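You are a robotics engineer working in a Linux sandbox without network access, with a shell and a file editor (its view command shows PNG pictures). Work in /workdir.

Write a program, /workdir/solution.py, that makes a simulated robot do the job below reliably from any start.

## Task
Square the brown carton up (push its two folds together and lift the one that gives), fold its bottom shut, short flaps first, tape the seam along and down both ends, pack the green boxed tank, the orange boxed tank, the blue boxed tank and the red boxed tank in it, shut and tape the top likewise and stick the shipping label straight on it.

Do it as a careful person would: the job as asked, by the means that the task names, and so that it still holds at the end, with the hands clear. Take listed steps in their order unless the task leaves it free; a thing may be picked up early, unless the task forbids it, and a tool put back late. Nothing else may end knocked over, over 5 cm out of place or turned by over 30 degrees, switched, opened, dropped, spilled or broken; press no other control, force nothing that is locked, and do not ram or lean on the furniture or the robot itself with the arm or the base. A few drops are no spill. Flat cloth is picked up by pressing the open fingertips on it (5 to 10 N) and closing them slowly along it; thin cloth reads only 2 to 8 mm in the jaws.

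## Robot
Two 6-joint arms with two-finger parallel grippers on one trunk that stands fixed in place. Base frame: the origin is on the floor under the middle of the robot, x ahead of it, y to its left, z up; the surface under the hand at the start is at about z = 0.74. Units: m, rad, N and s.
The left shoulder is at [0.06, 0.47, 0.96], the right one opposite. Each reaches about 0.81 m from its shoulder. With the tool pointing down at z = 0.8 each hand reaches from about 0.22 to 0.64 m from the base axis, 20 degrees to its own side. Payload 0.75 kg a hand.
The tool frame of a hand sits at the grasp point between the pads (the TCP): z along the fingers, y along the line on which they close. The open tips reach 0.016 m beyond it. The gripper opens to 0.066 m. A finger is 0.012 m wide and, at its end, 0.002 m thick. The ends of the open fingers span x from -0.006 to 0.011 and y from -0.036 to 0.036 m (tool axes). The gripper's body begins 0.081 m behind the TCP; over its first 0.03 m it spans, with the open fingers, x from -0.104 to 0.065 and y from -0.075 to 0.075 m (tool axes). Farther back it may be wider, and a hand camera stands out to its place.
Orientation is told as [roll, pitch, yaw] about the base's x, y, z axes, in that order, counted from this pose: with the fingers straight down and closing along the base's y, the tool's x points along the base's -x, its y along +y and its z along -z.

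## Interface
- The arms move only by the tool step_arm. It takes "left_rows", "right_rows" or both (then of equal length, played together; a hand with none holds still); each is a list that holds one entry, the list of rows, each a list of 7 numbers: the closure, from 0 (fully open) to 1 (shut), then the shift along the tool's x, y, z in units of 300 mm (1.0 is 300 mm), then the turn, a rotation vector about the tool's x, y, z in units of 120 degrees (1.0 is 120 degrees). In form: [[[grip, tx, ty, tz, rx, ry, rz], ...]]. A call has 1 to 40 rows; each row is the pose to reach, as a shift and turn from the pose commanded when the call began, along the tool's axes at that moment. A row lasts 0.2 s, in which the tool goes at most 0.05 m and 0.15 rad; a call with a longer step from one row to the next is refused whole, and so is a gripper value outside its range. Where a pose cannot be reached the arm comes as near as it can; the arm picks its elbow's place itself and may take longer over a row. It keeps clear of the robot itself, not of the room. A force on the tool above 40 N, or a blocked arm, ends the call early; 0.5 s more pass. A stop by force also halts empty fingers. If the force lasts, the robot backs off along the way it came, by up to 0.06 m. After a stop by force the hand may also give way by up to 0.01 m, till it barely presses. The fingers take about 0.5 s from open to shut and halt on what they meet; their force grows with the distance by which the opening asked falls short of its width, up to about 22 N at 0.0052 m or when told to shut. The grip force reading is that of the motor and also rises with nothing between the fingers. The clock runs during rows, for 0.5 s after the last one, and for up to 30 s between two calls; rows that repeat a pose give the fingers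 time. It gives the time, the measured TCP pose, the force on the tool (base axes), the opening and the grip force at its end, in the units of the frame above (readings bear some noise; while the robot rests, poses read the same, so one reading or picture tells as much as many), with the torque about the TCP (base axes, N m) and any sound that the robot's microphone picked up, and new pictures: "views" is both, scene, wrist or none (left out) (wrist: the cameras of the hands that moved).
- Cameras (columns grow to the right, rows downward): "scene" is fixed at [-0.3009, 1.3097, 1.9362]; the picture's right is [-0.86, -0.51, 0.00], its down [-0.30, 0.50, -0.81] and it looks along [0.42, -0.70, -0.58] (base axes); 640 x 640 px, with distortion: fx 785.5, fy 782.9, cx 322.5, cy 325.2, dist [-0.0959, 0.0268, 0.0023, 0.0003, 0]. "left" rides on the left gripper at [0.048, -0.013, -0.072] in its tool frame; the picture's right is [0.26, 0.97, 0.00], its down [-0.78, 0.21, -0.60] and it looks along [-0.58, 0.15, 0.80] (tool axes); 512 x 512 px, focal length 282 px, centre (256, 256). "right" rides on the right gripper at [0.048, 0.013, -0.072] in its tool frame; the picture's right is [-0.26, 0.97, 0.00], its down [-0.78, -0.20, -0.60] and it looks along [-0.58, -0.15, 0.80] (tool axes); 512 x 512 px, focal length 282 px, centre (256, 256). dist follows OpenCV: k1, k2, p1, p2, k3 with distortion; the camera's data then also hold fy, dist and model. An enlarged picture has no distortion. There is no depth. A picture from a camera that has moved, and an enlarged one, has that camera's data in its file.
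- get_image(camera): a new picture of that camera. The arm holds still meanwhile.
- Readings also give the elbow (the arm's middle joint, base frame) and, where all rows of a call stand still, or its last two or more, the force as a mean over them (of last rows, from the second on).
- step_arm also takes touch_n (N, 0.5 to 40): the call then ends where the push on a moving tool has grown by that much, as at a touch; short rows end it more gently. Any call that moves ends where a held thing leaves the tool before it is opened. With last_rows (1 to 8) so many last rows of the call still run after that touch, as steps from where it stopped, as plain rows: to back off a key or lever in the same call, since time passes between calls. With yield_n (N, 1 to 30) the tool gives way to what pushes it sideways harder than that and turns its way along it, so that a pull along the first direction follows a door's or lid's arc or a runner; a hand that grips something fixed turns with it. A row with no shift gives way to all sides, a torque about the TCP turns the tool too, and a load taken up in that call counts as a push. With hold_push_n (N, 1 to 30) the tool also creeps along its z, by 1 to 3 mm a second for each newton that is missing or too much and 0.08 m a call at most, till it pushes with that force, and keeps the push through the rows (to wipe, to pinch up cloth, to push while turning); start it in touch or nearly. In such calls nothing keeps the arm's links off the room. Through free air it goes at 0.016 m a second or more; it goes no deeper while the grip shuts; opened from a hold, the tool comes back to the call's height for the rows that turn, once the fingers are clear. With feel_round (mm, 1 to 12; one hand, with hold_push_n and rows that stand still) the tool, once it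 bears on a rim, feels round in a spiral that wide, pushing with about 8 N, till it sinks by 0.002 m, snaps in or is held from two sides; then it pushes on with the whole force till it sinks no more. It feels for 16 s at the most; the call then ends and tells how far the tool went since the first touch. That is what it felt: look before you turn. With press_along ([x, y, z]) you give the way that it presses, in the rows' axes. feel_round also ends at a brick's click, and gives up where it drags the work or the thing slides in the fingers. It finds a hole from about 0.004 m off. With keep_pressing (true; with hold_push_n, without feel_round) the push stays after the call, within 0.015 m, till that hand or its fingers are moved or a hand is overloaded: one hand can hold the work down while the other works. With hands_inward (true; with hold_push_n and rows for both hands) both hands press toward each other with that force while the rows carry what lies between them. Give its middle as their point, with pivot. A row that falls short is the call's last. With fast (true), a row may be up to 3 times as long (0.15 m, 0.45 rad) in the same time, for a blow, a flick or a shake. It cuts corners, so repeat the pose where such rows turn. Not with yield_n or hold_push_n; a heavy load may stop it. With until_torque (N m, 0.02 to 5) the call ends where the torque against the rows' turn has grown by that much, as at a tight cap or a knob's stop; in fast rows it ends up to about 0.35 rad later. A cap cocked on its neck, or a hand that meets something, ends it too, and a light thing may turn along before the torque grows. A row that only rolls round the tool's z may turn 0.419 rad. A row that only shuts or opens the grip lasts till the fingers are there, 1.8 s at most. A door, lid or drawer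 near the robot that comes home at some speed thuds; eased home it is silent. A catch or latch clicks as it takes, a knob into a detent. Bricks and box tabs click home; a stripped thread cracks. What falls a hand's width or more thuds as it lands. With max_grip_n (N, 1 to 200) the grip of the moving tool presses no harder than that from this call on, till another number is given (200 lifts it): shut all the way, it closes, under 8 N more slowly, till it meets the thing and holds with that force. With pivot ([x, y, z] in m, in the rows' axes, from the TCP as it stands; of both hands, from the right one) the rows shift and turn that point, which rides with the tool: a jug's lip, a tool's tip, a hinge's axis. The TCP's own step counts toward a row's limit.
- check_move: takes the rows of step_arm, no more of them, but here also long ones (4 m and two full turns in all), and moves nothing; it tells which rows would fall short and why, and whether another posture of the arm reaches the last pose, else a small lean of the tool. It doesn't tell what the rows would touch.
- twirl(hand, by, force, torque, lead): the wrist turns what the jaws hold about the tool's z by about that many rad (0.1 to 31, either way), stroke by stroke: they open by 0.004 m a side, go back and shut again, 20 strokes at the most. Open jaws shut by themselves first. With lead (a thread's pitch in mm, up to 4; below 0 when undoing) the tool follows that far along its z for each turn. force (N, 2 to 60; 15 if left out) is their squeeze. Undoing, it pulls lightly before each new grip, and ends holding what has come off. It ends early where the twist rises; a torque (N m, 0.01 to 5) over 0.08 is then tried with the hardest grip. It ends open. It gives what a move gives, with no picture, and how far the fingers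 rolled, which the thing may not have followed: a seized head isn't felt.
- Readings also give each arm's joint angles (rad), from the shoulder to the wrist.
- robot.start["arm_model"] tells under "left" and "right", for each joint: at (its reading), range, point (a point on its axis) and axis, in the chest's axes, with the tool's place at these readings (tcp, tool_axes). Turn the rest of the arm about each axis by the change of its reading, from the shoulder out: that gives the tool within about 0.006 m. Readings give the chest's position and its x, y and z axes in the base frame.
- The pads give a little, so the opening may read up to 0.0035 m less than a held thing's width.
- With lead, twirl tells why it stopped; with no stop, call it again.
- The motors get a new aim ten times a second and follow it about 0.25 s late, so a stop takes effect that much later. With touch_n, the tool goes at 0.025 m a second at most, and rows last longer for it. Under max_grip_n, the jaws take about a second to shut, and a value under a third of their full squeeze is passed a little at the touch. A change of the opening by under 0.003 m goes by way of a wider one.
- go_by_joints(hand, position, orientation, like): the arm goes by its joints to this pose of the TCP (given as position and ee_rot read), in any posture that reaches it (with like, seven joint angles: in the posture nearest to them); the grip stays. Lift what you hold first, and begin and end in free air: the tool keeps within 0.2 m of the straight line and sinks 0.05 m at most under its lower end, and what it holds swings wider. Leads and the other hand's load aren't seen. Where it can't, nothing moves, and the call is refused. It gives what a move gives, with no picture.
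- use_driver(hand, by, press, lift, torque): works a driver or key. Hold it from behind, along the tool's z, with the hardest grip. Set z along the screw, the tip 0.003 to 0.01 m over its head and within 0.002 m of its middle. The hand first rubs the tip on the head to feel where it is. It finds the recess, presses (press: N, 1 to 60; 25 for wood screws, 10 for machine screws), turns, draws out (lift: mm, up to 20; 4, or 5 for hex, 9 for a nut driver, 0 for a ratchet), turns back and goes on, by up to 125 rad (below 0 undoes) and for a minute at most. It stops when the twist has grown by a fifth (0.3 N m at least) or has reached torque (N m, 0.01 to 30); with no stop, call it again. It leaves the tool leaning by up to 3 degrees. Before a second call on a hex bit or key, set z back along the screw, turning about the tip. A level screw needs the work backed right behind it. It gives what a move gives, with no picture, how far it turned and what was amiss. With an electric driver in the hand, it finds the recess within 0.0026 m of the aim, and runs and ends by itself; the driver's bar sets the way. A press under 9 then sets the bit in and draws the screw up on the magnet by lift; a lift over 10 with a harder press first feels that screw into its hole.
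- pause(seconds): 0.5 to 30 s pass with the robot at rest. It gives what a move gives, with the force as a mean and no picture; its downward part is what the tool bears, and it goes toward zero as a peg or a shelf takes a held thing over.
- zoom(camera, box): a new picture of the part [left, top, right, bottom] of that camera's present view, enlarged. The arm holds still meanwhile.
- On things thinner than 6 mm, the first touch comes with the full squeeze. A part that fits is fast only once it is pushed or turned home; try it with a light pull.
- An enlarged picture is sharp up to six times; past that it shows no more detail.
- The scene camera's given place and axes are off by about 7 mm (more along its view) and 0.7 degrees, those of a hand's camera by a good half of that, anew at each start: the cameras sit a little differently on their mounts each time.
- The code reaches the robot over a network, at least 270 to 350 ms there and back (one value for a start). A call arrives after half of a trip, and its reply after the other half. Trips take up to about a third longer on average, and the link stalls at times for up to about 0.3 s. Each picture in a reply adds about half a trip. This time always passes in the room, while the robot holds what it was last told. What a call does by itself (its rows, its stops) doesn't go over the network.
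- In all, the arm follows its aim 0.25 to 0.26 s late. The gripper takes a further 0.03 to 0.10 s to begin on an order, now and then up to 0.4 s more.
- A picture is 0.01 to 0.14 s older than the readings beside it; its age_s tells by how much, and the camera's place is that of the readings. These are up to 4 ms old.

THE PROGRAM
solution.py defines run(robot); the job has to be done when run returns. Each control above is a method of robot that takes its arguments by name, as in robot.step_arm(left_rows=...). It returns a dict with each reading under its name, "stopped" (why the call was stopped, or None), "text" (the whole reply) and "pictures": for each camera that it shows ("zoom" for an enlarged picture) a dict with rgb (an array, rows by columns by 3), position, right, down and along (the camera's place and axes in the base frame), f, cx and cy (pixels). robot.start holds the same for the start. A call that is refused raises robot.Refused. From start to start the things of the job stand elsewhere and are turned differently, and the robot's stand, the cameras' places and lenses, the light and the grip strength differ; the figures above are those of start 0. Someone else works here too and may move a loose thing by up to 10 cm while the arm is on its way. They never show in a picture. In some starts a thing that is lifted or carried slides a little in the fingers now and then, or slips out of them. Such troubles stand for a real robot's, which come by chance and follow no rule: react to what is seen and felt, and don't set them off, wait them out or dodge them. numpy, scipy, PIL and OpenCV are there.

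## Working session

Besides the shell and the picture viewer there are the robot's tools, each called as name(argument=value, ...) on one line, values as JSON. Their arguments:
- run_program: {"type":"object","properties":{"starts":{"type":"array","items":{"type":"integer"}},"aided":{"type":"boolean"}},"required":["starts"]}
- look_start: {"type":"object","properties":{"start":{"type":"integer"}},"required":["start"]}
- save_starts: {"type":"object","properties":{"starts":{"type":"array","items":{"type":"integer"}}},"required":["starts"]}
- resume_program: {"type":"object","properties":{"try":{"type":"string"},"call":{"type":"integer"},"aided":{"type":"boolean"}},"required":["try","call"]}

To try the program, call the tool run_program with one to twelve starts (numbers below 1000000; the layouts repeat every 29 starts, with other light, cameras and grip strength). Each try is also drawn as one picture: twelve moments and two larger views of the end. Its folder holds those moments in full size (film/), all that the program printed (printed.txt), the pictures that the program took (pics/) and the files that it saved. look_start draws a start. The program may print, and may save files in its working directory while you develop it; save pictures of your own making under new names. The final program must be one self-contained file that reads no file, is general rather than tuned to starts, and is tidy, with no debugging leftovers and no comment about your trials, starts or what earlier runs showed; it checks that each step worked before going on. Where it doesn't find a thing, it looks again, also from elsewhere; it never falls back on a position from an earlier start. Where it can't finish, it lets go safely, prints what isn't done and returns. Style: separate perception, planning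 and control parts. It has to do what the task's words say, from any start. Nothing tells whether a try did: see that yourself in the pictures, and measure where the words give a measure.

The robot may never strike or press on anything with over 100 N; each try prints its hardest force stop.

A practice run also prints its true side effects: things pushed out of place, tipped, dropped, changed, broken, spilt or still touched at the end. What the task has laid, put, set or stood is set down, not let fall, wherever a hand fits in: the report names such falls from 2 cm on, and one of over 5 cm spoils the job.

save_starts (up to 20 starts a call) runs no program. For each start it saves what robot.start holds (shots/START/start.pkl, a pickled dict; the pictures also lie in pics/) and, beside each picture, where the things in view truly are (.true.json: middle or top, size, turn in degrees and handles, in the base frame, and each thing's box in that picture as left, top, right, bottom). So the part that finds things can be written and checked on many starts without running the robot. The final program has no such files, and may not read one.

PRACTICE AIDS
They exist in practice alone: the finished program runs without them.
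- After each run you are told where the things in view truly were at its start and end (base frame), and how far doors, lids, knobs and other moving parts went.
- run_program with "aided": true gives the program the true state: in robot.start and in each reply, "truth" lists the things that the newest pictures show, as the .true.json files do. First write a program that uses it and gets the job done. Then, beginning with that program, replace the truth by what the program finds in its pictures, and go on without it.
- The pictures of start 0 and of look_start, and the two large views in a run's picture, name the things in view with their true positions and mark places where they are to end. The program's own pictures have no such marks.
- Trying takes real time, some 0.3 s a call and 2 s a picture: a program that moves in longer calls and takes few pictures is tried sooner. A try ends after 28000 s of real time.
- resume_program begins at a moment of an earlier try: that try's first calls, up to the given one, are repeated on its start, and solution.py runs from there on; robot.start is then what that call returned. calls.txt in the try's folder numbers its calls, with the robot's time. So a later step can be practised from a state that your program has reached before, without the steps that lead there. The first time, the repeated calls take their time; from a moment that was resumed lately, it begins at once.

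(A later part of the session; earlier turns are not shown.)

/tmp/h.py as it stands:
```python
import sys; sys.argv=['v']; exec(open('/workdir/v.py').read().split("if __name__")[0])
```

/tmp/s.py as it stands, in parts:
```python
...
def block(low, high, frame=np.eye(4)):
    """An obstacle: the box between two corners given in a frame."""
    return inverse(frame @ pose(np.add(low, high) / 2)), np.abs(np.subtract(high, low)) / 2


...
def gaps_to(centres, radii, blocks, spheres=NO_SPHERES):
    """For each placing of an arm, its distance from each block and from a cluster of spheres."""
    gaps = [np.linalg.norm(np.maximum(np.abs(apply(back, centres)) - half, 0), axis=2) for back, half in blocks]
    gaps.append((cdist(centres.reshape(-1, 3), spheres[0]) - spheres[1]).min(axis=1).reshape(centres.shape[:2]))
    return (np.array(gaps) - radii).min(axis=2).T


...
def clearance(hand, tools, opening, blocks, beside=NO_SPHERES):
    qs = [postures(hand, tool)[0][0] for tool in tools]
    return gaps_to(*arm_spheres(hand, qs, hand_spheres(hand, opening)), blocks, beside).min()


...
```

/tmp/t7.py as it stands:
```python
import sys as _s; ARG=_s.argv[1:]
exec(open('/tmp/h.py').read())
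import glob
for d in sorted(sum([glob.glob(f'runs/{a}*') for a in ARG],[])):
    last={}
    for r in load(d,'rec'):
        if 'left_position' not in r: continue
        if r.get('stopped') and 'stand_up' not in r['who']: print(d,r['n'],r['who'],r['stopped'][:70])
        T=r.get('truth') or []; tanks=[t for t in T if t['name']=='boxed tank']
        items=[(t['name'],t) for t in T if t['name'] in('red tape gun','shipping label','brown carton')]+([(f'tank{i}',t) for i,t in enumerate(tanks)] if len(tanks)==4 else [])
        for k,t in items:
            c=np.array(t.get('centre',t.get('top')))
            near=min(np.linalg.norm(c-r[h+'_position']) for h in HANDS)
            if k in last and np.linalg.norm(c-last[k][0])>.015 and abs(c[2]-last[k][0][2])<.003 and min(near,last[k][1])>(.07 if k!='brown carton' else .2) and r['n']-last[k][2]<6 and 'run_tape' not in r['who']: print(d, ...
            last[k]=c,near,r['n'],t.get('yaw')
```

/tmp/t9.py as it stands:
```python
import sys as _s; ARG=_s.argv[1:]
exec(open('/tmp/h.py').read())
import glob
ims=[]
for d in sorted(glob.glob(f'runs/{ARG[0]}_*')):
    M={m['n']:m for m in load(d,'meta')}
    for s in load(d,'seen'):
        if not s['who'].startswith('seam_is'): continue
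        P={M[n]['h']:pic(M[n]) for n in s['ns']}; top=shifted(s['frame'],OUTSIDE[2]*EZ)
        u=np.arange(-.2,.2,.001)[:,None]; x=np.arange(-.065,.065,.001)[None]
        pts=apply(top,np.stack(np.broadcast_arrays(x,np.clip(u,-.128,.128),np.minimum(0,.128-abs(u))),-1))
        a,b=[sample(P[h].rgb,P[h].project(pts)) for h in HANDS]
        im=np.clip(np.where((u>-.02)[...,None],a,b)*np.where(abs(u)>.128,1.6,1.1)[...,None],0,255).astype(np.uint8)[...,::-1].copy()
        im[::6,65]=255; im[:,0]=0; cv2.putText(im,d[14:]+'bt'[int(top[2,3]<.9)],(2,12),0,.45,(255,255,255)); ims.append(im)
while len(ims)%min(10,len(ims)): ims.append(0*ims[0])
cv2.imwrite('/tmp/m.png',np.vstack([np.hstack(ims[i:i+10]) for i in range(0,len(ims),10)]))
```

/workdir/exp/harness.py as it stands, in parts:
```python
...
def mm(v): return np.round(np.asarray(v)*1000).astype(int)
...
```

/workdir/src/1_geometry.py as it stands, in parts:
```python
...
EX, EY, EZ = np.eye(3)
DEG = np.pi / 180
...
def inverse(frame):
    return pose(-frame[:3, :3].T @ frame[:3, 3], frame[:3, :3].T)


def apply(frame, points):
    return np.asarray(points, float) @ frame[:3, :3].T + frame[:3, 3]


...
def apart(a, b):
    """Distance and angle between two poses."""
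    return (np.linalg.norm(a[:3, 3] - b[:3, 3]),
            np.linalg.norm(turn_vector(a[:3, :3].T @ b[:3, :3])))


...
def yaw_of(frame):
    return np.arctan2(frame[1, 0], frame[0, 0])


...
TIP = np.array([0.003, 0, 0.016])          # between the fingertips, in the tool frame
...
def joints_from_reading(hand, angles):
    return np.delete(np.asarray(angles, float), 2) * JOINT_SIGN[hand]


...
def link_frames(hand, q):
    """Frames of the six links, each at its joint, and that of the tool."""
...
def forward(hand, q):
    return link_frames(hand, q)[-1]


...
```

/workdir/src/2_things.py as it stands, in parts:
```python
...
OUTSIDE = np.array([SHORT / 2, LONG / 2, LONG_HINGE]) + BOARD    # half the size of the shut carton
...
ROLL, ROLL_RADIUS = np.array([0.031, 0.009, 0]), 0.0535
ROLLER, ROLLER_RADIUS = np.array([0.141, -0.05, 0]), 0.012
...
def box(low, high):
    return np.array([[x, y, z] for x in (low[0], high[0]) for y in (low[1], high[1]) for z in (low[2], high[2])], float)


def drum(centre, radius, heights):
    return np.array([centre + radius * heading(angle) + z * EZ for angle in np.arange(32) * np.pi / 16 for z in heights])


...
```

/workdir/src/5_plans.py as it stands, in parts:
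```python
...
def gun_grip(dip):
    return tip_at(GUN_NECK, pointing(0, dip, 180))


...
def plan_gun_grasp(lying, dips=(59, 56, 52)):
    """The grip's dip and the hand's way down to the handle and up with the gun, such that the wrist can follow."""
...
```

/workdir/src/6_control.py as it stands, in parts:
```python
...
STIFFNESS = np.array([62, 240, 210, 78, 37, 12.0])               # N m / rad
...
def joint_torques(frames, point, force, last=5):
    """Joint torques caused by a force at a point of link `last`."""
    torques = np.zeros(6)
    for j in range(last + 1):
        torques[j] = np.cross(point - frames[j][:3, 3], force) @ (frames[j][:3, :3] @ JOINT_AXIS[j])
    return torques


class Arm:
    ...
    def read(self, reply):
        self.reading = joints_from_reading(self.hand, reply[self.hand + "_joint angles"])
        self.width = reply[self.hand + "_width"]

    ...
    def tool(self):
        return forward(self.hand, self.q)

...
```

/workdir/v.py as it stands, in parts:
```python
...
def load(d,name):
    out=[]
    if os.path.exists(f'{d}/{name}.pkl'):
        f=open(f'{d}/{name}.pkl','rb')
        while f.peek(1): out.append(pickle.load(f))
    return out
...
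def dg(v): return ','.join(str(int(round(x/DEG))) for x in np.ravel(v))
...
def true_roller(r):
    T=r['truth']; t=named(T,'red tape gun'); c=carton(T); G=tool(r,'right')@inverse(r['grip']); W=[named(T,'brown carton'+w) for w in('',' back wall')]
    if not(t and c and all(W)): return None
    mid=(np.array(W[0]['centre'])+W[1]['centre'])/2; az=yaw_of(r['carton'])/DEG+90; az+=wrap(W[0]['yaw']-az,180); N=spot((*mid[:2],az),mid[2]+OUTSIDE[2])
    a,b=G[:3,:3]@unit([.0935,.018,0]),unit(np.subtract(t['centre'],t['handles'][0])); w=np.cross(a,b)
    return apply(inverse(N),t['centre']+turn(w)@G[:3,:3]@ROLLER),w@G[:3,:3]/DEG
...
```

```bash
cd /workdir && cat > /tmp/a3.py <<'E'
exec(open('/tmp/h.py').read())
rows=[]
np.set_printoptions(precision=1,suppress=True,linewidth=200)
for d in sorted(glob.glob('runs/0[56][059]*')):
    try: R=load(d,'rec')
    except Exception as e: continue
    for r in R:
        a=r.get('args') or {}
        if 'left_width' in r and (a.get('hold_push_n',0)>=25) and 'zero' in r and 'force on' not in (r['stopped'] or ''):
            o=[]
            for h in ['right']:
                q=joints_from_reading(h,r[h+'_joint angles']); F=-np.array(r.get(h+'_mean force',r[h+'_ft_force'])); fr=link_frames(h,q); tq=joint_torques(fr,apply(fr[-1],TIP),F); dq=tq/STIFFNESS
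                o+=[h[0]+mm(fr[-1][:3,3][:2]),'F',F,'t',tq,'q',dg(q),'dq',dg(dq),'rot%.0f'%(apart(forward(h,q+dq),fr[-1])[1]/DEG)]
            print(d[5:],*o,(r['stopped'] or '')[11:17])
E
python3 /tmp/a3.py | tail -70; grep -l "was blocked" runs/*/printed.txt runs/*/log.txt | head -20
```

```text
055_start0 r469,-197 F [ 6.1 25.2 -1.9] t [ 8.7 -2.7 -6.8  3.  -3.5 -0. ] q 32,38,90,7,46,-68 dq 8,-1,-2,2,-5,0 rot10 
055_start2 r434,-261 F [ 6.8 25.6 -2.6] t [ 8.2 -2.3 -6.8  3.2 -3.  -0. ] q 26,31,104,12,42,-70 dq 8,-1,-2,2,-5,0 rot9 
055_start4 r463,-307 F [ 4.8 23.6 -2.5] t [ 8.7 -1.3 -4.6  3.1 -2.  -0. ] q 19,30,104,10,42,-73 dq 8,0,-1,2,-3,0 rot8 
055_start6 r446,-211 F [ 6.6 26.4 -2.7] t [ 8.5 -2.5 -7.3  3.1 -3.4 -0. ] q 31,34,98,12,42,-63 dq 8,-1,-2,2,-5,0 rot10 
055_start8 r466,-279 F [ 5.3 23.3 -2.6] t [ 8.5 -1.5 -5.1  2.9 -2.2 -0. ] q 22,32,102,11,41,-73 dq 8,0,-1,2,-3,0 rot8 
059_start0 r473,-193 F [ 7.2 28.6 -2.7] t [ 9.9 -2.9 -7.7  3.4 -4.1 -0. ] q 32,39,88,7,47,-68 dq 9,-1,-2,2,-6,0 rot12 
059_start10 r463,-297 F [ 5.5 27.1 -3.8] t [10.  -1.1 -5.1  3.7 -2.2 -0. ] q 19,32,102,12,44,-79 dq 9,0,-1,3,-3,0 rot9 
059_start12 r466,-221 F [ 7.7 28.5 -3.7] t [ 9.7 -2.3 -7.3  3.6 -3.9 -0. ] q 29,37,92,8,48,-70 dq 9,-1,-2,3,-6,0 rot11 
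059_start14 r463,-201 F [ 6.4 28.4 -3.2] t [ 9.7 -2.4 -7.2  3.5 -3.7 -0. ] q 31,38,91,10,47,-63 dq 9,-1,-2,3,-6,0 rot11 
059_start15 r469,-263 F [ 6.3 27.9 -3.9] t [10.1 -1.6 -6.1  3.6 -2.9 -0. ] q 23,34,98,11,44,-75 dq 9,0,-2,3,-4,0 rot10 
059_start18 r457,-286 F [ 5.8 27.5 -3.5] t [ 9.8 -1.7 -6.   3.7 -3.2 -0. ] q 23,33,100,5,46,-76 dq 9,0,-2,3,-5,0 rot10 
059_start3 r471,-196 F [ 4.7 28.  -3.4] t [10.2 -1.9 -6.4  3.7 -3.6 -0. ] q 32,39,87,6,50,-69 dq 9,0,-2,3,-6,0 rot11 
059_start4 r469,-272 F [ 5.7 26.9 -3.2] t [ 9.9 -1.6 -5.8  3.5 -2.7 -0. ] q 23,33,99,10,43,-69 dq 9,0,-2,3,-4,0 rot9 
060_start0 r465,-209 F [ 7.1 27.9 -3.6] t [ 9.5 -2.3 -7.3  3.2 -3.9 -0. ] q 31,37,93,7,44,-66 dq 9,-1,-2,2,-6,0 rot11 
060_start12 r465,-219 F [ 7.5 28.3 -3.5] t [ 9.6 -2.3 -7.3  3.5 -3.9 -0. ] q 29,36,92,8,47,-69 dq 9,-1,-2,3,-6,0 rot11 
060_start13 r419,-262 F [ 5.4 28.1 -3.9] t [ 9.  -1.9 -6.7  3.4 -3.  -0. ] q 27,29,108,11,40,-74 dq 8,0,-2,2,-5,0 rot9 
060_start14 r459,-223 F [ 6.5 28.3 -3.6] t [ 9.7 -2.2 -7.   3.6 -3.5 -0. ] q 29,36,94,10,46,-65 dq 9,-1,-2,3,-5,0 rot10 
060_start16 r424,-206 F [ 6.1 28.8 -3.6] t [ 8.9 -2.4 -7.8  3.3 -3.6 -0. ] q 32,32,101,12,42,-65 dq 8,-1,-2,2,-6,0 rot10 
060_start17 r381,-217 F [ 8.9 29.8 -4. ] t [ 7.3 -3.2 -9.8  2.7 -4.4 -0. ] q 35,27,112,12,35,-56 dq 7,-1,-3,2,-7,0 rot11 
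060_start18 r466,-330 F [ 4.9 25.5 -3.5] t [ 9.7 -0.9 -4.3  3.6 -2.2 -0. ] q 17,32,102,6,46,-84 dq 9,0,-1,3,-3,0 rot9 row 9 
060_start18 r459,-320 F [ 5.3 26.4 -2.9] t [ 9.8 -1.4 -5.1  3.7 -2.5 -0. ] q 19,31,103,6,45,-80 dq 9,0,-1,3,-4,0 rot9 row 12
060_start18 r459,-317 F [ 6.4 27.  -2.8] t [ 9.8 -1.7 -5.7  3.6 -2.8 -0. ] q 19,31,103,6,45,-78 dq 9,0,-2,3,-4,0 rot10 row 7 
060_start18 r458,-314 F [ 6.3 26.7 -3.9] t [ 9.7 -1.3 -5.5  3.6 -2.9 -0. ] q 19,32,102,6,45,-79 dq 9,0,-1,3,-4,0 rot9 row 7 
060_start3 r457,-175 F [ 7.2 29.  -3.3] t [ 9.4 -2.9 -8.   3.3 -4.5 -0. ] q 35,40,87,6,48,-60 dq 9,-1,-2,2,-7,0 rot12 
060_start4 r463,-286 F [ 5.6 27.2 -3.2] t [ 9.9 -1.5 -5.6  3.5 -2.5 -0. ] q 21,31,102,11,42,-70 dq 9,0,-2,3,-4,0 rot9 
runs/014_start0/log.txt
runs/015_start0/log.txt
runs/024_start0/log.txt
runs/025_start0/log.txt
runs/028_start0/log.txt
runs/033_start0/log.txt
runs/047_start0/log.txt
```

```bash
cd /workdir && cat > /tmp/a4.py <<'E'
exec(open('/tmp/h.py').read())
np.set_printoptions(precision=3,suppress=True,linewidth=200)
hull = np.vstack([drum(ROLLER, ROLLER_RADIUS, (-0.029, 0.027)), drum(ROLL, ROLL_RADIUS, (-0.026, 0.025)),box((-0.1535, -0.0295, -0.011), (-0.031, -0.0075, 0.011))])
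for d in sorted(glob.glob('runs/060*'))+sorted(glob.glob('runs/059*')):
    R=load(d,'rec'); S=[s for s in load(d,'seen') if s['name']=='gun_parts' and s['who'].startswith('find')]
    done=set()
    for s in S:
        n=s['ns'][-1]; C=next(r['carton'] for r in R if r['n']>=n and r.get('carton') is not None)
        if round(C[2,3],1) in done: continue
        done.add(round(C[2,3],1))
        dip,way=plan_gun_grasp(s['frame']); B=[block(-OUTSIDE-.08*EZ,OUTSIDE+.05*EZ,C)]
        g=[gaps_to(apply(t@inverse(gun_grip(dip)),hull)[None],0,B).min() for t in way]; h=[clearance('right',[t],.022,B) for t in way]
        print(d[5:],mm(s['frame'][:2,3]),dg(yaw_of(s['frame'])),'C',mm(C[:3,3]),dip,'gun',mm(g[1::2]),'hand',mm(h[1::2]))
E
python3 /tmp/a4.py
```

```text
060_start0 459,-328 1 C 403,-66,870 59 gun 63,39,53,57,50,72,62 hand 83,13,15,53,66,67,74
060_start0 460,-324 1 C 405,-65,794 59 gun 60,38,51,64,71,72,59 hand 78,8,35,56,69,90,124
060_start12 569,-311 2 C 419,-70,870 59 gun 107,96,76,57,68,110,92 hand 36,34,62,70,100,101,102
060_start12 569,-306 3 C 417,-65,794 59 gun 110,99,74,84,122,116,97 hand 38,38,82,110,113,124,148
060_start13 491,-343 -3 C 405,-66,870 59 gun 94,76,69,45,56,95,83 hand 71,10,41,57,90,88,93
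060_start13 491,-343 -3 C 405,-65,794 59 gun 93,75,71,80,98,96,82 hand 72,11,58,83,92,109,138
060_start14 473,-340 -1 C 408,-69,870 59 gun 76,55,67,54,52,82,70 hand 78,8,26,59,76,75,82
060_start14 479,-329 -1 C 406,-66,794 59 gun 73,54,65,76,81,80,67 hand 69,-1,41,65,75,96,129
060_start16 497,-283 1 C 404,-53,870 59 gun 59,43,42,17,33,65,52 hand 38,-26,10,29,54,55,65
060_start17 563,-301 1 C 406,-69,870 59 gun 96,82,58,47,65,115,97 hand 31,37,46,60,96,106,107
060_start17 561,-297 1 C 406,-63,794 59 gun 100,86,62,78,119,114,95 hand 29,34,72,107,109,122,147
060_start3 526,-273 -3 C 403,-38,870 59 gun 86,75,72,48,56,96,81 hand 22,12,44,60,90,87,91
060_start3 524,-274 -3 C 403,-41,794 59 gun 84,73,68,76,100,97,80 hand 17,9,59,85,91,108,137
060_start4 516,-410 2 C 404,-65,870 59 gun 170,116,95,88,105,149,136 hand 126,71,82,99,134,145,146
060_start4 522,-414 -4 C 405,-64,794 59 gun 170,138,118,127,163,166,147 hand 129,88,121,157,164,173,190
059_start10 436,-478 3 C 415,-46,870 59 gun 243,164,159,144,149,180,167 hand 225,118,136,151,177,182,181
059_start10 447,-491 -11 C 419,-42,794 59 gun 253,210,198,199,221,227,208 hand 228,162,189,221,224,235,246
059_start14 475,-316 1 C 417,-38,870 59 gun 77,52,64,70,62,81,67 hand 94,24,30,66,77,78,82
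059_start15 510,-415 2 C 412,-42,870 59 gun 186,148,132,120,129,165,149 hand 160,93,118,129,158,163,162
059_start15 515,-418 -4 C 418,-43,794 59 gun 183,159,149,151,179,181,161 hand 157,108,142,174,178,189,203
059_start18 467,-436 -5 C 413,-44,870 59 gun 199,155,151,136,142,173,158 hand 183,108,128,143,171,174,172
059_start3 526,-274 -4 C 414,-43,870 59 gun 75,64,75,49,51,85,70 hand 20,5,33,58,81,77,81
059_start3 528,-272 -4 C 417,-37,794 59 gun 78,67,77,81,93,90,72 hand 23,9,55,79,87,103,132
059_start4 516,-412 2 C 419,-43,870 59 gun 183,145,124,113,123,161,145 hand 152,88,110,122,153,158,158
059_start4 520,-414 -4 C 419,-39,794 59 gun 185,162,146,150,179,182,161 hand 155,108,143,175,179,189,203
```

```bash
cd /workdir && python3 /tmp/t9.py 060; python3 /tmp/t7.py 060 | cut -c1-250 | head -30
```

```text
runs/060_start0 354 go:245 tank0 514,-39,768 -> 500,-77,769 -106.0 -92.0
runs/060_start0 354 go:245 tank2 457,-37,767 -> 445,-62,767 76.0 89.0
runs/060_start0 355 go:245 tank0 500,-77,769 -> 486,-110,769 -119.0 -106.0
runs/060_start0 355 go:245 tank2 445,-62,767 -> 435,-82,767 62.0 76.0
runs/060_start0 356 go:245 tank0 486,-110,769 -> 466,-140,769 -133.0 -119.0
runs/060_start0 356 go:245 tank2 435,-82,767 -> 424,-101,767 48.0 62.0
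runs/060_start12 370 go:245 tank0 513,-38,768 -> 505,-76,769 75.0 88.0
runs/060_start12 370 go:245 tank2 451,-33,767 -> 445,-57,768 79.0 92.0
runs/060_start12 371 go:245 tank0 505,-76,769 -> 492,-111,769 61.0 75.0
runs/060_start12 371 go:245 tank2 445,-57,768 -> 439,-79,768 65.0 79.0
runs/060_start12 372 go:245 tank0 492,-111,769 -> 478,-144,770 47.0 61.0
runs/060_start12 372 go:245 tank2 439,-79,768 -> 434,-100,768 51.0 65.0
runs/060_start13 52 take_tank:487 tank2 499,198,761 -> 463,185,761 165.0 163.0
runs/060_start13 374 go:245 tank0 507,-37,768 -> 495,-75,768 -106.0 -92.0
runs/060_start13 374 go:245 tank2 453,-40,767 -> 442,-64,767 74.0 88.0
runs/060_start13 375 go:245 tank0 495,-75,768 -> 479,-109,769 -120.0 -106.0
runs/060_start13 375 go:245 tank2 442,-64,767 -> 429,-86,768 60.0 74.0
runs/060_start13 376 go:245 tank0 479,-109,769 -> 459,-140,769 -134.0 -120.0
runs/060_start13 376 go:245 tank2 429,-86,768 -> 417,-106,768 46.0 60.0
runs/060_start13 485 go:245 tank0 471,-156,768 -> 461,-140,769 -133.0 -137.0
runs/060_start13 485 go:245 tank1 340,-19,768 -> 321,-13,769 -130.0 -134.0
runs/060_start13 485 go:245 tank2 429,-118,767 -> 418,-106,768 48.0 44.0
runs/060_start13 485 go:245 tank3 389,-67,767 -> 373,-58,768 48.0 43.0
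runs/060_start14 334 go:245 tank0 502,-41,768 -> 492,-78,768 -108.0 -95.0
runs/060_start14 334 go:245 tank2 446,-39,767 -> 437,-63,767 -105.0 -92.0
runs/060_start14 335 go:245 tank0 492,-78,768 -> 478,-110,768 -121.0 -108.0
runs/060_start14 335 go:245 tank2 437,-63,767 -> 428,-83,767 -118.0 -105.0
runs/060_start14 336 go:245 tank0 478,-110,768 -> 463,-139,768 -135.0 -121.0
runs/060_start14 336 go:245 tank2 428,-83,767 -> 420,-101,767 -132.0 -118.0
runs/060_start16 189 take_gun:356 brown carton 347,-112,871 -> 363,-102,871 -37.0 -43.0
```

View /tmp/m.png

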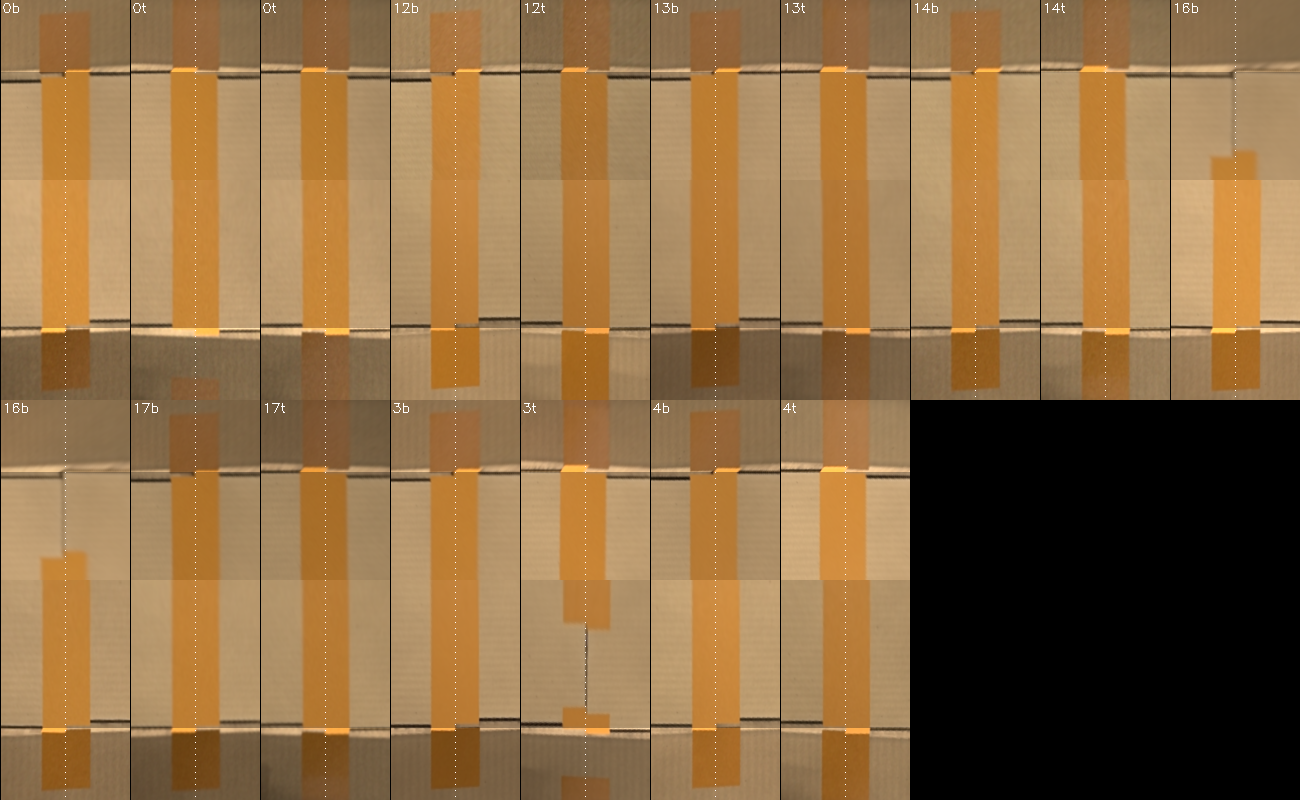

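```bash
cd /workdir && ./v.py calls 060:0 'run_tape' gaf | grep -E ' (413|414|415) ' | cut -c1-130; for s in 12 14 17 4; do ./v.py calls 060:$s 'run_tape' ga | grep -E ' (414) ' | tail -4| cut -c1-130; echo; done; ./v.py calls 060:13 '48-60' la; cat runs/060_start13/felt.txt | head -5 | cut -c1-200; python3 /tmp/t7.py 060 | grep -v 'go:245' | cut -c1-150
```

```text
189 413 G-9,143,-13 w21.8 T3,149,-14 d-0  
190 414 G-14,128,-14 w22.2 T-1,142,-27 d-5  rip
191 414 G-12,125,-22 w22.6 T-1,141,-35 d-5  
192 414 G-9,124,-38 w22.7 T2,143,-53 d-6  rip
193 414 G-9,123,-52 w23.0 T0,142,-70 d-7  
194 415 G-8,159,-55 w23.0 T1,185,-49 d-7  
436 413 G-14,144,-14 w21.9 T-17,150,-15 d-1  
437 414 G-20,128,-14 w22.2 T-19,141,-23 d-4  
438 414 G-17,126,-20 w22.6 T-19,141,-32 d-5  
439 414 G-14,122,-43 w23.0 T-19,141,-58 d-6  
440 414 G-12,117,-55 w23.7 T-22,142,-74 d-8  
441 414 G-14,115,-54 w24.0 T-24,142,-76 d-9  
442 415 G-12,158,-55 w23.4 T-14,189,-50 d-7  
499 413 G-13,142,-13 w21.9 T-11,155,-14 d-1  
500 414 G-13,124,-7 w22.1 T-7,142,-13 d-3  rip
501 414 G-16,121,-16 w22.4 T-10,141,-25 d-4  rip
502 414 G-14,120,-27 w22.6 T-10,142,-38 d-5  
503 414 G-12,114,-40 w23.5 T-14,142,-58 d-8  rip, snap, rip
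504 414 G-12,111,-56 w23.8 T-18,143,-76 d-10  rip
505 415 G-12,155,-57 w23.2 T-6,187,-50 d-7  
457 414 G5,129,-10 w22.3 T-11,142,-16 d-4  
458 414 G5,128,-20 w22.3 T-13,143,-28 d-5  rip
459 414 G7,126,-41 w22.3 T-13,143,-50 d-5  rip
460 414 G6,126,-53 w22.3 T-14,143,-60 d-5  snap, rip

420 414 G-6,126,-12 w23.3 T-8,144,-28 d-7  rip
421 414 G-2,123,-20 w23.6 T-10,145,-40 d-9  
422 414 G-1,117,-42 w24.3 T-11,144,-66 d-10  rip, snap, rip
423 414 G0,113,-54 w24.7 T-15,144,-77 d-11  

441 414 G0,127,-11 w21.9 T5,142,-11 d-2  
442 414 G3,127,-19 w21.9 T6,143,-19 d-2  
443 414 G3,127,-41 w21.9 T8,143,-43 d-2  rip
444 414 G3,126,-57 w21.9 T6,144,-59 d-3  snap, rip

451 414 G-5,128,-12 w21.8  rip
452 414 G-2,128,-19 w21.8  
453 414 G0,127,-40 w21.8  rip
454 414 G1,127,-57 w21.8  rip, snap, rip

# 13
48 507 L-37,246,84  
49 509 L-37,248,25  
50 511 L-38,249,22  
51 512 L-35,246,84  
52 487 L112,188,94  
54 487 L74,177,93  
56 495 L74,178,50  
57 497 L73,178,24  
58 498 L73,179,23  
59 502 L74,177,84  
60 507 L113,226,85  
404,5.4,5,3,2
404,4.2,2,3,-3
404,4.3,3,0,-3
404,4.2,3,-1,-3
406,4.8,1,-1,3
runs/060_start13 52 take_tank:487 tank2 499,198,761 -> 463,185,761 165.0 163.0
runs/060_start16 189 take_gun:356 brown carton 347,-112,871 -> 363,-102,871 -37.0 -43.0
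runs/060_start16 261 take_gun:356 brown carton 351,-112,871 -> 367,-102,871 -37.0 -43.0
runs/060_start16 299 put_gun_back:363 stopped in row 22 (right hand): the force on the tool passed its limit
runs/060_start16 332 take_gun:356 brown carton 351,-113,871 -> 368,-102,871 -37.0 -43.0
runs/060_start16 403 take_gun:356 brown carton 351,-112,871 -> 367,-102,871 -38.0 -43.0
runs/060_start16 441 put_gun_back:363 stopped in row 21 (right hand): the force on the tool passed its limit
runs/060_start18 59 take_tank:502 stopped in row 4 (left hand): the held thing left the tool; the comman
runs/060_start18 111 push_folds:188 stopped in row 9 (right hand): the arm was blocked (hand on something 
runs/060_start18 144 push_folds:188 stopped in row 12 (right hand): the arm was blocked (hand on something
runs/060_start18 203 push_folds:188 stopped in row 7 (right hand): the arm was blocked (hand on something 
runs/060_start18 236 push_folds:188 stopped in row 7 (right hand): the arm was blocked (hand on something 
runs/060_start3 474 run_tape:408 stopped in row 10 (left hand): the force on the tool passed its limit 
runs/060_start3 519 run_tape:408 stopped in row 9 (left hand): the force on the tool passed its limit a
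runs/060_start3 658 run_tape:408 stopped in row 10 (left hand): the force on the tool passed its limit 
```

```bash
cd /workdir && cat > /tmp/a5.py <<'E'
import sys as _s; ARG=_s.argv[1:]
exec(open('/tmp/h.py').read())
for d in sum([sorted(glob.glob(f'runs/{a}*')) for a in ARG],[]):
    R=load(d,'rec')
    for r,nx in zip(R,R[1:]): r['truth']=nx.get('truth') if nx['call']=='zoom' else r.get('truth')
    cur=[]
    for r in R+[dict(who='x')]:
        if r['who'].startswith(('run_tape','seen_grip')):
            if 'left_width' in r and (t:=true_roller(r)):
                G=apply(inverse(r['carton'])@tool(r,'right')@inverse(r['grip']),ROLLER)-OUTSIDE*EZ; cur.append((*t[0],G[0],t[1][1],r['carton'][2,3],r['right_grasp_force'],r['n']))
        elif len(cur)>10:
            c=np.array(cur); cur=[]
            zones=[c[:,2]>.05,(c[:,1]<-.13)&(c[:,1]>-.15)&(c[:,2]<0),(c[:,1]>-.115)&(c[:,1]<-.03),(c[:,1]>0)&(c[:,1]<.1),(c[:,1]>.11)&(c[:,1]<.14)&(c[:,2]>0),(c[:,1]>.135)&(c[:,1]<.146)&(c[:,2]<0)]
            f=lambda k,s:' '.join('%4.0f'%(c[z,k].mean()*s) if z.any() else '   _' for z in zones)
            print('%-12s'%d[5:],'%4d'%c[0,7],'bt'[int(c[0,5]<.83)],'%.0fN'%c[0,6],'| T',f(0,1000),'| G',f(3,1000),'| droop',f(4,1))
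        else: cur=[]
E
python3 /tmp/a5.py 059 060
```

```text
059_start14   160 b 22N | T   18   -4   -1   -1   -3    _ | G    1  -18  -17  -10  -11    _ | droop    6    6    7    3    3    _
059_start3    155 b 25N | T   11   -5   -6   -1   -3   -7 | G    3   -9   -8   -4   -5   -8 | droop    3    3    2    1    1   -0
059_start3    401 t 26N | T   10   -6   -5   -2   -5    _ | G    1  -14  -12   -7  -11    _ | droop    3    2    2    0    1    _
060_start0    161 b 22N | T   16    1    3    6    1    0 | G   -1  -14  -13   -6   -9  -11 | droop    5    5    5    2    2    2
060_start0    409 t 22N | T   18   -7    4   -7  -14  -21 | G    1  -21  -20  -12  -11  -15 | droop    7    6    9    6    4    3
060_start0    471 t 22N | T   17   -5    2   -5   -6  -12 | G   -1  -19  -16  -11  -11  -13 | droop    7    5    7    4    4    3
060_start12   171 b 33N | T    0    5    4    6    4    4 | G    0    3    4    6    3    1 | droop   -0    0    1   -1   -2   -1
060_start12   425 t 33N | T   -7    0   -2   -3   -5  -13 | G    0    7    8    9    6    4 | droop   -0   -0   -2   -3   -4   -6
060_start13   429 t 25N | T    6   -1    3   -6  -10  -18 | G   -0   -7   -5   -2   -1   -5 | droop    3    2    2    1    1   -0
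060_start14   158 b 22N | T    6    1    4    2    0   -1 | G    1   -0    2    3    1   -1 | droop    1    0    1   -1   -1   -1
060_start14   388 t 22N | T    7   -0    1    3    5   -8 | G    0   -2   -0   -0    2   -2 | droop    2    0    0   -0    0   -4
060_start16   190 b 32N | T  -32  -29  -25  -10   -3    0 | G   -0   -4   -2    0   -2   -3 | droop    2    2    1   -1   -1   -1
060_start16   262 b 33N | T  -28  -29  -25   -7   -1    0 | G    2   -7   -5   -2   -4   -5 | droop    3    3    1    0    0    0
060_start16   333 b 33N | T  -33  -31  -21   -4    3    8 | G    1   -3   -2   -0   -3   -3 | droop    2    2    2    0    1    1
060_start16   404 b 33N | T  -18  -26  -20   -2    5    4 | G    1  -14  -14   -8   -8  -11 | droop    6    6    6    4    4    3
060_start17   159 b 30N | T    7   -0    1    4    5    4 | G    1   -1    2    2    2   -1 | droop    1    0   -0   -1   -1   -0
060_start17   408 t 30N | T    5    3    2    5    6    5 | G    0    2    4    5    6    1 | droop   -0   -1   -1   -1   -2   -1
060_start3    204 b 25N | T   10   -4   -3    1   -1    2 | G   -1   -8   -7   -2   -4   -7 | droop    3    3    3    0    0    1
060_start3    455 t 25N | T    9   -4   -3    _    _    _ | G   -2  -12  -10    _    _    _ | droop    4    3    3    _    _    _
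060_start3    499 t 25N | T    7   -1    2    _    _    _ | G    3   -4   -4    _    _    _ | droop    3    1    3    _    _    _
060_start3    555 t 25N | T    6   -2    1   -3  -10    _ | G    0   -5   -6   -4   -2    _ | droop    2    1    2    2    2    _
060_start3    637 t 25N | T    2   -2   -0    _    _    _ | G   -0   -4   -4    _    _    _ | droop    2    0    1    _    _    _
```

```bash
cd /workdir && cat > /tmp/a6.py <<'E'
exec(open('/tmp/h.py').read())
for s,a,b in ((0,186,194),(0,431,442),(12,450,461),(13,456,465),(14,414,424),(17,436,445)):
    R=load(f'runs/060_start{s}','rec'); print('#',s)
    for r in R:
        if a<=r['n']<=b and 'left_width' in r:
            G=inverse(r['carton'])@tool(r,'right')@inverse(r['grip']); t=true_roller(r); q=joints_from_reading('right',r['right_joint angles'])
            ax=G[:3,2]; print(r['n'],'G',mm(apply(G,ROLLER)-OUTSIDE*EZ),'axis yaw/tilt',dg(np.arcsin(ax[1:]*np.sign(ax[0]))),'q',dg(q),'T',t and mm(t[0]),t and np.round(t[1][1:]),'F',mm(np.array(r['right_ft_force'])@r['carton'][:3,:3]/1000),'hend',mm(apply(tool(r,'right')@inverse(r['grip']),(-.155,-.018,0))))
E
python3 /tmp/a6.py
```

```text
# 0
186 G -8,67,7 axis yaw/tilt -1,-2 q 70,8,86,-47,42,35 T 4,69,11 [2. 0.] F -3,-4,5 hend 316,24,1222
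187 G -8,94,7 axis yaw/tilt -2,-2 q 78,13,80,-55,50,39 T 5,94,12 [2. 1.] F -5,-3,3 hend 272,66,1214
188 G -9,123,6 axis yaw/tilt -3,-2 q 88,27,67,-65,65,36 T 1,124,10 [2. 1.] F -6,-4,0 hend 199,134,1178
189 G -9,143,-13 axis yaw/tilt -3,-2 q 97,56,41,-80,81,20 T 3,149,-14 [ 2. -0.] F -8,-10,-4 hend 112,222,1042
190 G -14,128,-14 axis yaw/tilt -4,-2 q 97,54,45,-81,81,21 T -1,142,-27 [ 3. -5.] F 9,16,-5 hend 121,215,1034
191 G -12,125,-22 axis yaw/tilt -4,-2 q 96,54,47,-81,80,23 T -1,141,-35 [ 2. -5.] F -2,3,-2 hend 124,214,1027
192 G -9,124,-38 axis yaw/tilt -4,-2 q 96,55,48,-82,80,25 T 2,143,-53 [ 2. -6.] F -1,6,-1 hend 127,214,1012
193 G -9,123,-52 axis yaw/tilt -4,-2 q 96,56,50,-82,79,27 T 0,142,-70 [ 1. -7.] F 1,6,-2 hend 128,213,998
194 G -8,159,-55 axis yaw/tilt 0,-3 q 76,14,89,-52,37,51 T 1,185,-49 [ 1. -7.] F 5,5,-2 hend 278,62,1166
# 0
431 G -14,41,8 axis yaw/tilt -1,-5 q 63,9,97,-47,29,39 T -6,47,12 [ 6. -1.] F -5,-2,1 hend 361,-2,1149
432 G -11,69,8 axis yaw/tilt -2,-5 q 70,12,93,-54,36,46 T -5,74,12 [ 6. -0.] F -3,-2,1 hend 325,33,1146
433 G -15,94,8 axis yaw/tilt -3,-5 q 77,18,87,-59,45,48 T -12,99,11 [ 6. -0.] F -6,-3,1 hend 283,72,1138
434 G -11,91,7 axis yaw/tilt -2,-5 q 77,18,88,-61,45,49 T -12,96,11 [ 4. -0.] F -4,-4,3 hend 285,71,1137
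435 G -11,117,5 axis yaw/tilt -4,-4 q 87,31,73,-68,61,46 T -14,118,11 [4. 2.] F -5,-6,1 hend 215,140,1100
436 G -14,144,-14 axis yaw/tilt -4,-2 q 97,64,40,-81,81,27 T -17,150,-15 [ 5. -1.] F -8,-12,-2 hend 116,227,965
437 G -20,128,-14 axis yaw/tilt -6,-3 q 96,63,43,-81,82,27 T -19,141,-23 [ 5. -4.] F 7,13,-8 hend 128,220,954
438 G -17,126,-20 axis yaw/tilt -6,-3 q 96,63,43,-81,81,28 T -19,141,-32 [ 4. -5.] F 0,4,-3 hend 134,220,954
439 G -14,122,-43 axis yaw/tilt -6,-3 q 95,63,46,-80,79,32 T -19,141,-58 [ 3. -6.] F 9,14,-7 hend 144,217,942
440 G -12,117,-55 axis yaw/tilt -6,-3 q 94,61,50,-80,77,36 T -22,142,-74 [ 2. -8.] F 8,14,-7 hend 152,211,940
441 G -14,115,-54 axis yaw/tilt -6,-3 q 94,60,51,-80,77,36 T -24,142,-76 [ 2. -9.] F 7,14,-8 hend 153,208,941
442 G -12,158,-55 axis yaw/tilt 0,-5 q 76,19,95,-63,32,66 T -14,189,-50 [ 5. -7.] F 6,6,-3 hend 286,67,1088
# 12
450 G 10,38,7 axis yaw/tilt 0,1 q 61,9,102,-63,24,54 T -1,43,12 [-3. -1.] F -4,-3,6 hend 364,-8,1149
451 G 12,38,5 axis yaw/tilt 0,2 q 61,9,102,-67,23,58 T -1,40,12 [-3. -1.] F -2,-2,9 hend 362,-9,1147
452 G 7,69,7 axis yaw/tilt 0,2 q 68,11,99,-70,31,60 T -6,72,11 [-3. -1.] F -3,-3,6 hend 323,23,1145
453 G 0,99,7 axis yaw/tilt 0,0 q 76,16,93,-70,42,57 T -11,102,12 [-3. -1.] F -5,-3,1 hend 279,65,1138
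454 G 6,121,6 axis yaw/tilt 0,1 q 86,29,80,-76,57,52 T -5,124,11 [-4. -1.] F -7,-5,1 hend 214,133,1102
455 G 4,143,-12 axis yaw/tilt 0,0 q 95,58,52,-85,77,33 T -8,147,-7 [-4. -1.] F -8,-9,-4 hend 122,220,966
456 G -1,131,-12 axis yaw/tilt 0,-1 q 95,57,56,-86,77,34 T -13,143,-16 [-4. -4.] F 6,15,-7 hend 126,213,957
457 G 5,129,-10 axis yaw/tilt 0,0 q 94,57,55,-86,76,34 T -11,142,-16 [-5. -4.] F -7,-1,-2 hend 132,215,962
458 G 5,128,-20 axis yaw/tilt 0,0 q 94,57,56,-86,76,36 T -13,143,-28 [-6. -5.] F 2,8,-3 hend 134,212,956
459 G 7,126,-41 axis yaw/tilt 0,-1 q 94,57,58,-86,74,39 T -13,143,-50 [-6. -5.] F 8,13,-7 hend 140,209,945
460 G 6,126,-53 axis yaw/tilt 0,0 q 93,56,60,-86,73,42 T -14,143,-60 [-6. -5.] F 7,14,-7 hend 145,205,943
461 G 4,158,-52 axis yaw/tilt 1,1 q 74,18,99,-78,30,79 T -7,175,-45 [-3. -4.] F 6,5,-4 hend 288,59,1092
# 13
456 G -5,142,-12 axis yaw/tilt -1,-1 q 97,58,52,-83,80,35 T -18,162,-10 [0. 0.] F -7,-9,-2 hend 108,217,967
457 G -9,117,-12 axis yaw/tilt -3,-2 q 96,57,55,-84,80,35 T -20,141,-16 [ 1. -2.] F 8,12,-7 hend 129,208,955
458 G -8,115,-10 axis yaw/tilt -2,-2 q 96,56,58,-85,79,36 T -17,140,-16 [ 1. -3.] F 7,13,-6 hend 127,204,958
459 G -5,114,-12 axis yaw/tilt -2,-2 q 95,56,58,-85,78,36 T -18,141,-19 [ 0. -3.] F 7,13,-7 hend 129,204,956
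460 G -2,112,-21 axis yaw/tilt -2,-1 q 95,55,59,-85,78,39 T -16,140,-30 [-0. -4.] F 4,10,-6 hend 133,202,953
461 G -1,108,-41 axis yaw/tilt -2,-1 q 94,55,62,-85,76,43 T -18,141,-54 [-1. -6.] F 6,12,-8 hend 141,196,944
462 G -2,106,-51 axis yaw/tilt -2,-1 q 94,54,65,-85,74,46 T -20,140,-66 [-1. -6.] F 6,12,-7 hend 145,190,943
463 G -6,152,-59 axis yaw/tilt 0,-2 q 76,18,100,-74,32,78 T -19,185,-56 [ 1. -3.] F 7,3,-4 hend 280,55,1084
464 G -4,237,-55 axis yaw/tilt -1,-1 q 94,41,65,-68,61,59 T -20,266,-55 [ 2. -2.] F -5,-6,-4 hend 145,181,1064
465 G -3,238,-54 axis yaw/tilt -1,-1 q 94,41,65,-68,61,59 T -19,267,-55 [ 2. -2.] F -6,-6,-4 hend 145,182,1065
# 14
414 G 3,5,6 axis yaw/tilt 0,0 q 57,6,104,-55,20,52 T 4,10,11 [-0. -1.] F -4,-3,7 hend 379,-36,1149
415 G -1,39,5 axis yaw/tilt 0,0 q 63,7,103,-59,25,58 T 2,43,12 [-0. -1.] F -5,-2,4 hend 351,-11,1148
416 G -3,69,6 axis yaw/tilt -1,-1 q 69,11,98,-61,33,60 T 0,75,11 [ 0. -1.] F -4,-3,3 hend 317,23,1145
417 G 1,91,6 axis yaw/tilt -1,-1 q 76,16,92,-66,43,61 T 3,93,11 [-0. -0.] F -4,-4,3 hend 277,64,1136
418 G 2,121,5 axis yaw/tilt -1,0 q 87,29,79,-72,59,56 T 5,120,12 [0. 1.] F -6,-5,1 hend 204,134,1101
419 G -3,142,-13 axis yaw/tilt -1,-1 q 96,59,50,-81,79,37 T 1,145,-12 [ 0. -0.] F -7,-9,-2 hend 113,219,966
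420 G -6,126,-12 axis yaw/tilt -2,-1 q 96,58,54,-82,79,38 T -8,144,-28 [-2. -7.] F 7,14,-7 hend 121,211,957
421 G -2,123,-20 axis yaw/tilt -2,-1 q 95,58,54,-82,78,40 T -10,145,-40 [-4. -9.] F -2,4,-2 hend 129,210,956
422 G -1,117,-42 axis yaw/tilt -2,-1 q 94,57,58,-82,76,44 T -11,144,-66 [ -5. -10.] F 7,12,-8 hend 138,204,943
423 G 0,113,-54 axis yaw/tilt -2,-1 q 94,56,61,-82,74,47 T -15,144,-77 [ -7. -11.] F 7,12,-6 hend 145,198,942
424 G 0,159,-55 axis yaw/tilt 0,0 q 76,18,99,-73,31,83 T -9,195,-46 [ -5. -10.] F 6,5,-2 hend 278,58,1089
# 17
436 G 1,94,3 axis yaw/tilt -1,0 q 76,16,93,-67,42,60 T 2,100,11 [-2. -1.] F -4,-2,0 hend 274,65,1133
437 G 6,87,2 axis yaw/tilt 0,1 q 75,16,94,-68,41,61 T 6,93,11 [-2. -0.] F -4,-4,3 hend 279,62,1132
438 G 6,117,2 axis yaw/tilt 0,1 q 86,29,81,-73,57,55 T 6,124,11 [-2. -0.] F -5,-5,3 hend 204,131,1098
439 G 2,140,-12 axis yaw/tilt 0,0 q 96,58,51,-81,77,34 T 4,148,-7 [-2.  0.] F -7,-7,-2 hend 114,220,966
440 G -5,127,-15 axis yaw/tilt 0,-1 q 96,57,56,-82,77,35 T 0,143,-15 [-1. -2.] F 7,14,-8 hend 117,211,953
441 G 0,127,-11 axis yaw/tilt -1,0 q 95,57,55,-82,77,35 T 5,142,-11 [-1. -2.] F -7,-1,-3 hend 121,213,961
442 G 3,127,-19 axis yaw/tilt 0,0 q 95,57,55,-82,76,36 T 6,143,-19 [-1. -2.] F -2,6,-2 hend 123,213,956
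443 G 3,127,-41 axis yaw/tilt 0,-1 q 94,57,58,-82,75,40 T 8,143,-43 [-1. -2.] F 5,13,-6 hend 126,209,943
444 G 3,126,-57 axis yaw/tilt 0,-1 q 94,57,59,-81,73,43 T 6,144,-59 [-2. -3.] F 4,12,-7 hend 131,206,937
445 G 2,160,-58 axis yaw/tilt 1,1 q 76,19,100,-76,31,83 T 7,172,-48 [-1. -2.] F 6,6,-3 hend 273,61,1086
```

```bash
cd /workdir && for s in 0 12 13 14 17 4; do ./v.py calls 060:$s 'run_tape' c | grep -E ' (402|403|404|406|407|408|409|411|414) ' | awk '{k=$3" "$4; if(k!=p) printf "%s:%s %s | ", $2,$3,$4; p=k} END{print ""}' | sed 's/,871//g; s/,792/t/g'; done
```

```text
402:C408,-68 az137 | 403:C408,-66 az136 | 404:C408,-66 az137 | 407:C406,-69 az137 | 408:C406,-68 az137 | 411:C406,-69 az137 | 411:C406,-69 az136 | 414:C408,-71 az137 | 402:C412,-66t az137 | 403:C410,-64t az136 | 407:C409,-68t az138 | 408:C416,-62t az133 | 414:C419,-64t az134 | 402:C418,-64t az134 | 403:C420,-67t az134 | 407:C420,-70t az135 | 408:C421,-64t az133 | 411:C422,-64t az133 | 414:C424,-67t az133 | 
402:C418,-72 az138 | 403:C416,-70,873 az138 | 404:C414,-70,874 az138 | 406:C418,-70 az138 | 407:C416,-72 az139 | 409:C416,-73 az139 | 414:C418,-75 az139 | 402:C416,-66t az137 | 403:C415,-64t az136 | 406:C416,-64t az136 | 407:C415,-66t az137 | 411:C416,-67t az137 | 414:C417,-68t az137 | 414:C418,-68t az137 | 
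402:  | 404:rip  | 404:  | 406:rip  | 407:  | 411:rip  | 414:  | 402:C403,-68t az137 | 403:C400,-64t az136 | 406:C401,-64t az136 | 407:C400,-66t az137 | 408:C418,-76t az133 | 411:C418,-77t az133 | 414:C420,-78t az133 | 
402:C406,-66 az136 | 403:C406,-64 az136 | 407:C403,-67 az136 | 414:C405,-68 az137 | 402:C404,-64t az137 | 403:C401,-60t az137 | 407:C401,-62t az138 | 411:C402,-64t az138 | 411:C402,-64t az137 | 414:C403,-65t az138 | 
402:C403,-65 az135 | 403:C403,-64 az135 | 406:C403,-63 az135 | 407:C400,-66 az135 | 409:C401,-67 az135 | 411:C402,-67 az135 | 414:C406,-70 az136 | 402:C402,-62t az136 | 403:C401,-60t az136 | 407:C400,-63t az137 | 411:C401,-64t az137 | 414:C404,-66t az138 | 
402:  | 404:rip  | 404:  | 406:rip  | 407:  | 411:rip  | 411:rip, rip | 411:rip  | 414:  | 404:rip, snap, | 404:rip  | 406:  | 411:rip  | 411:rip, rip | 411:rip  | 414:rip, snap, | 
```

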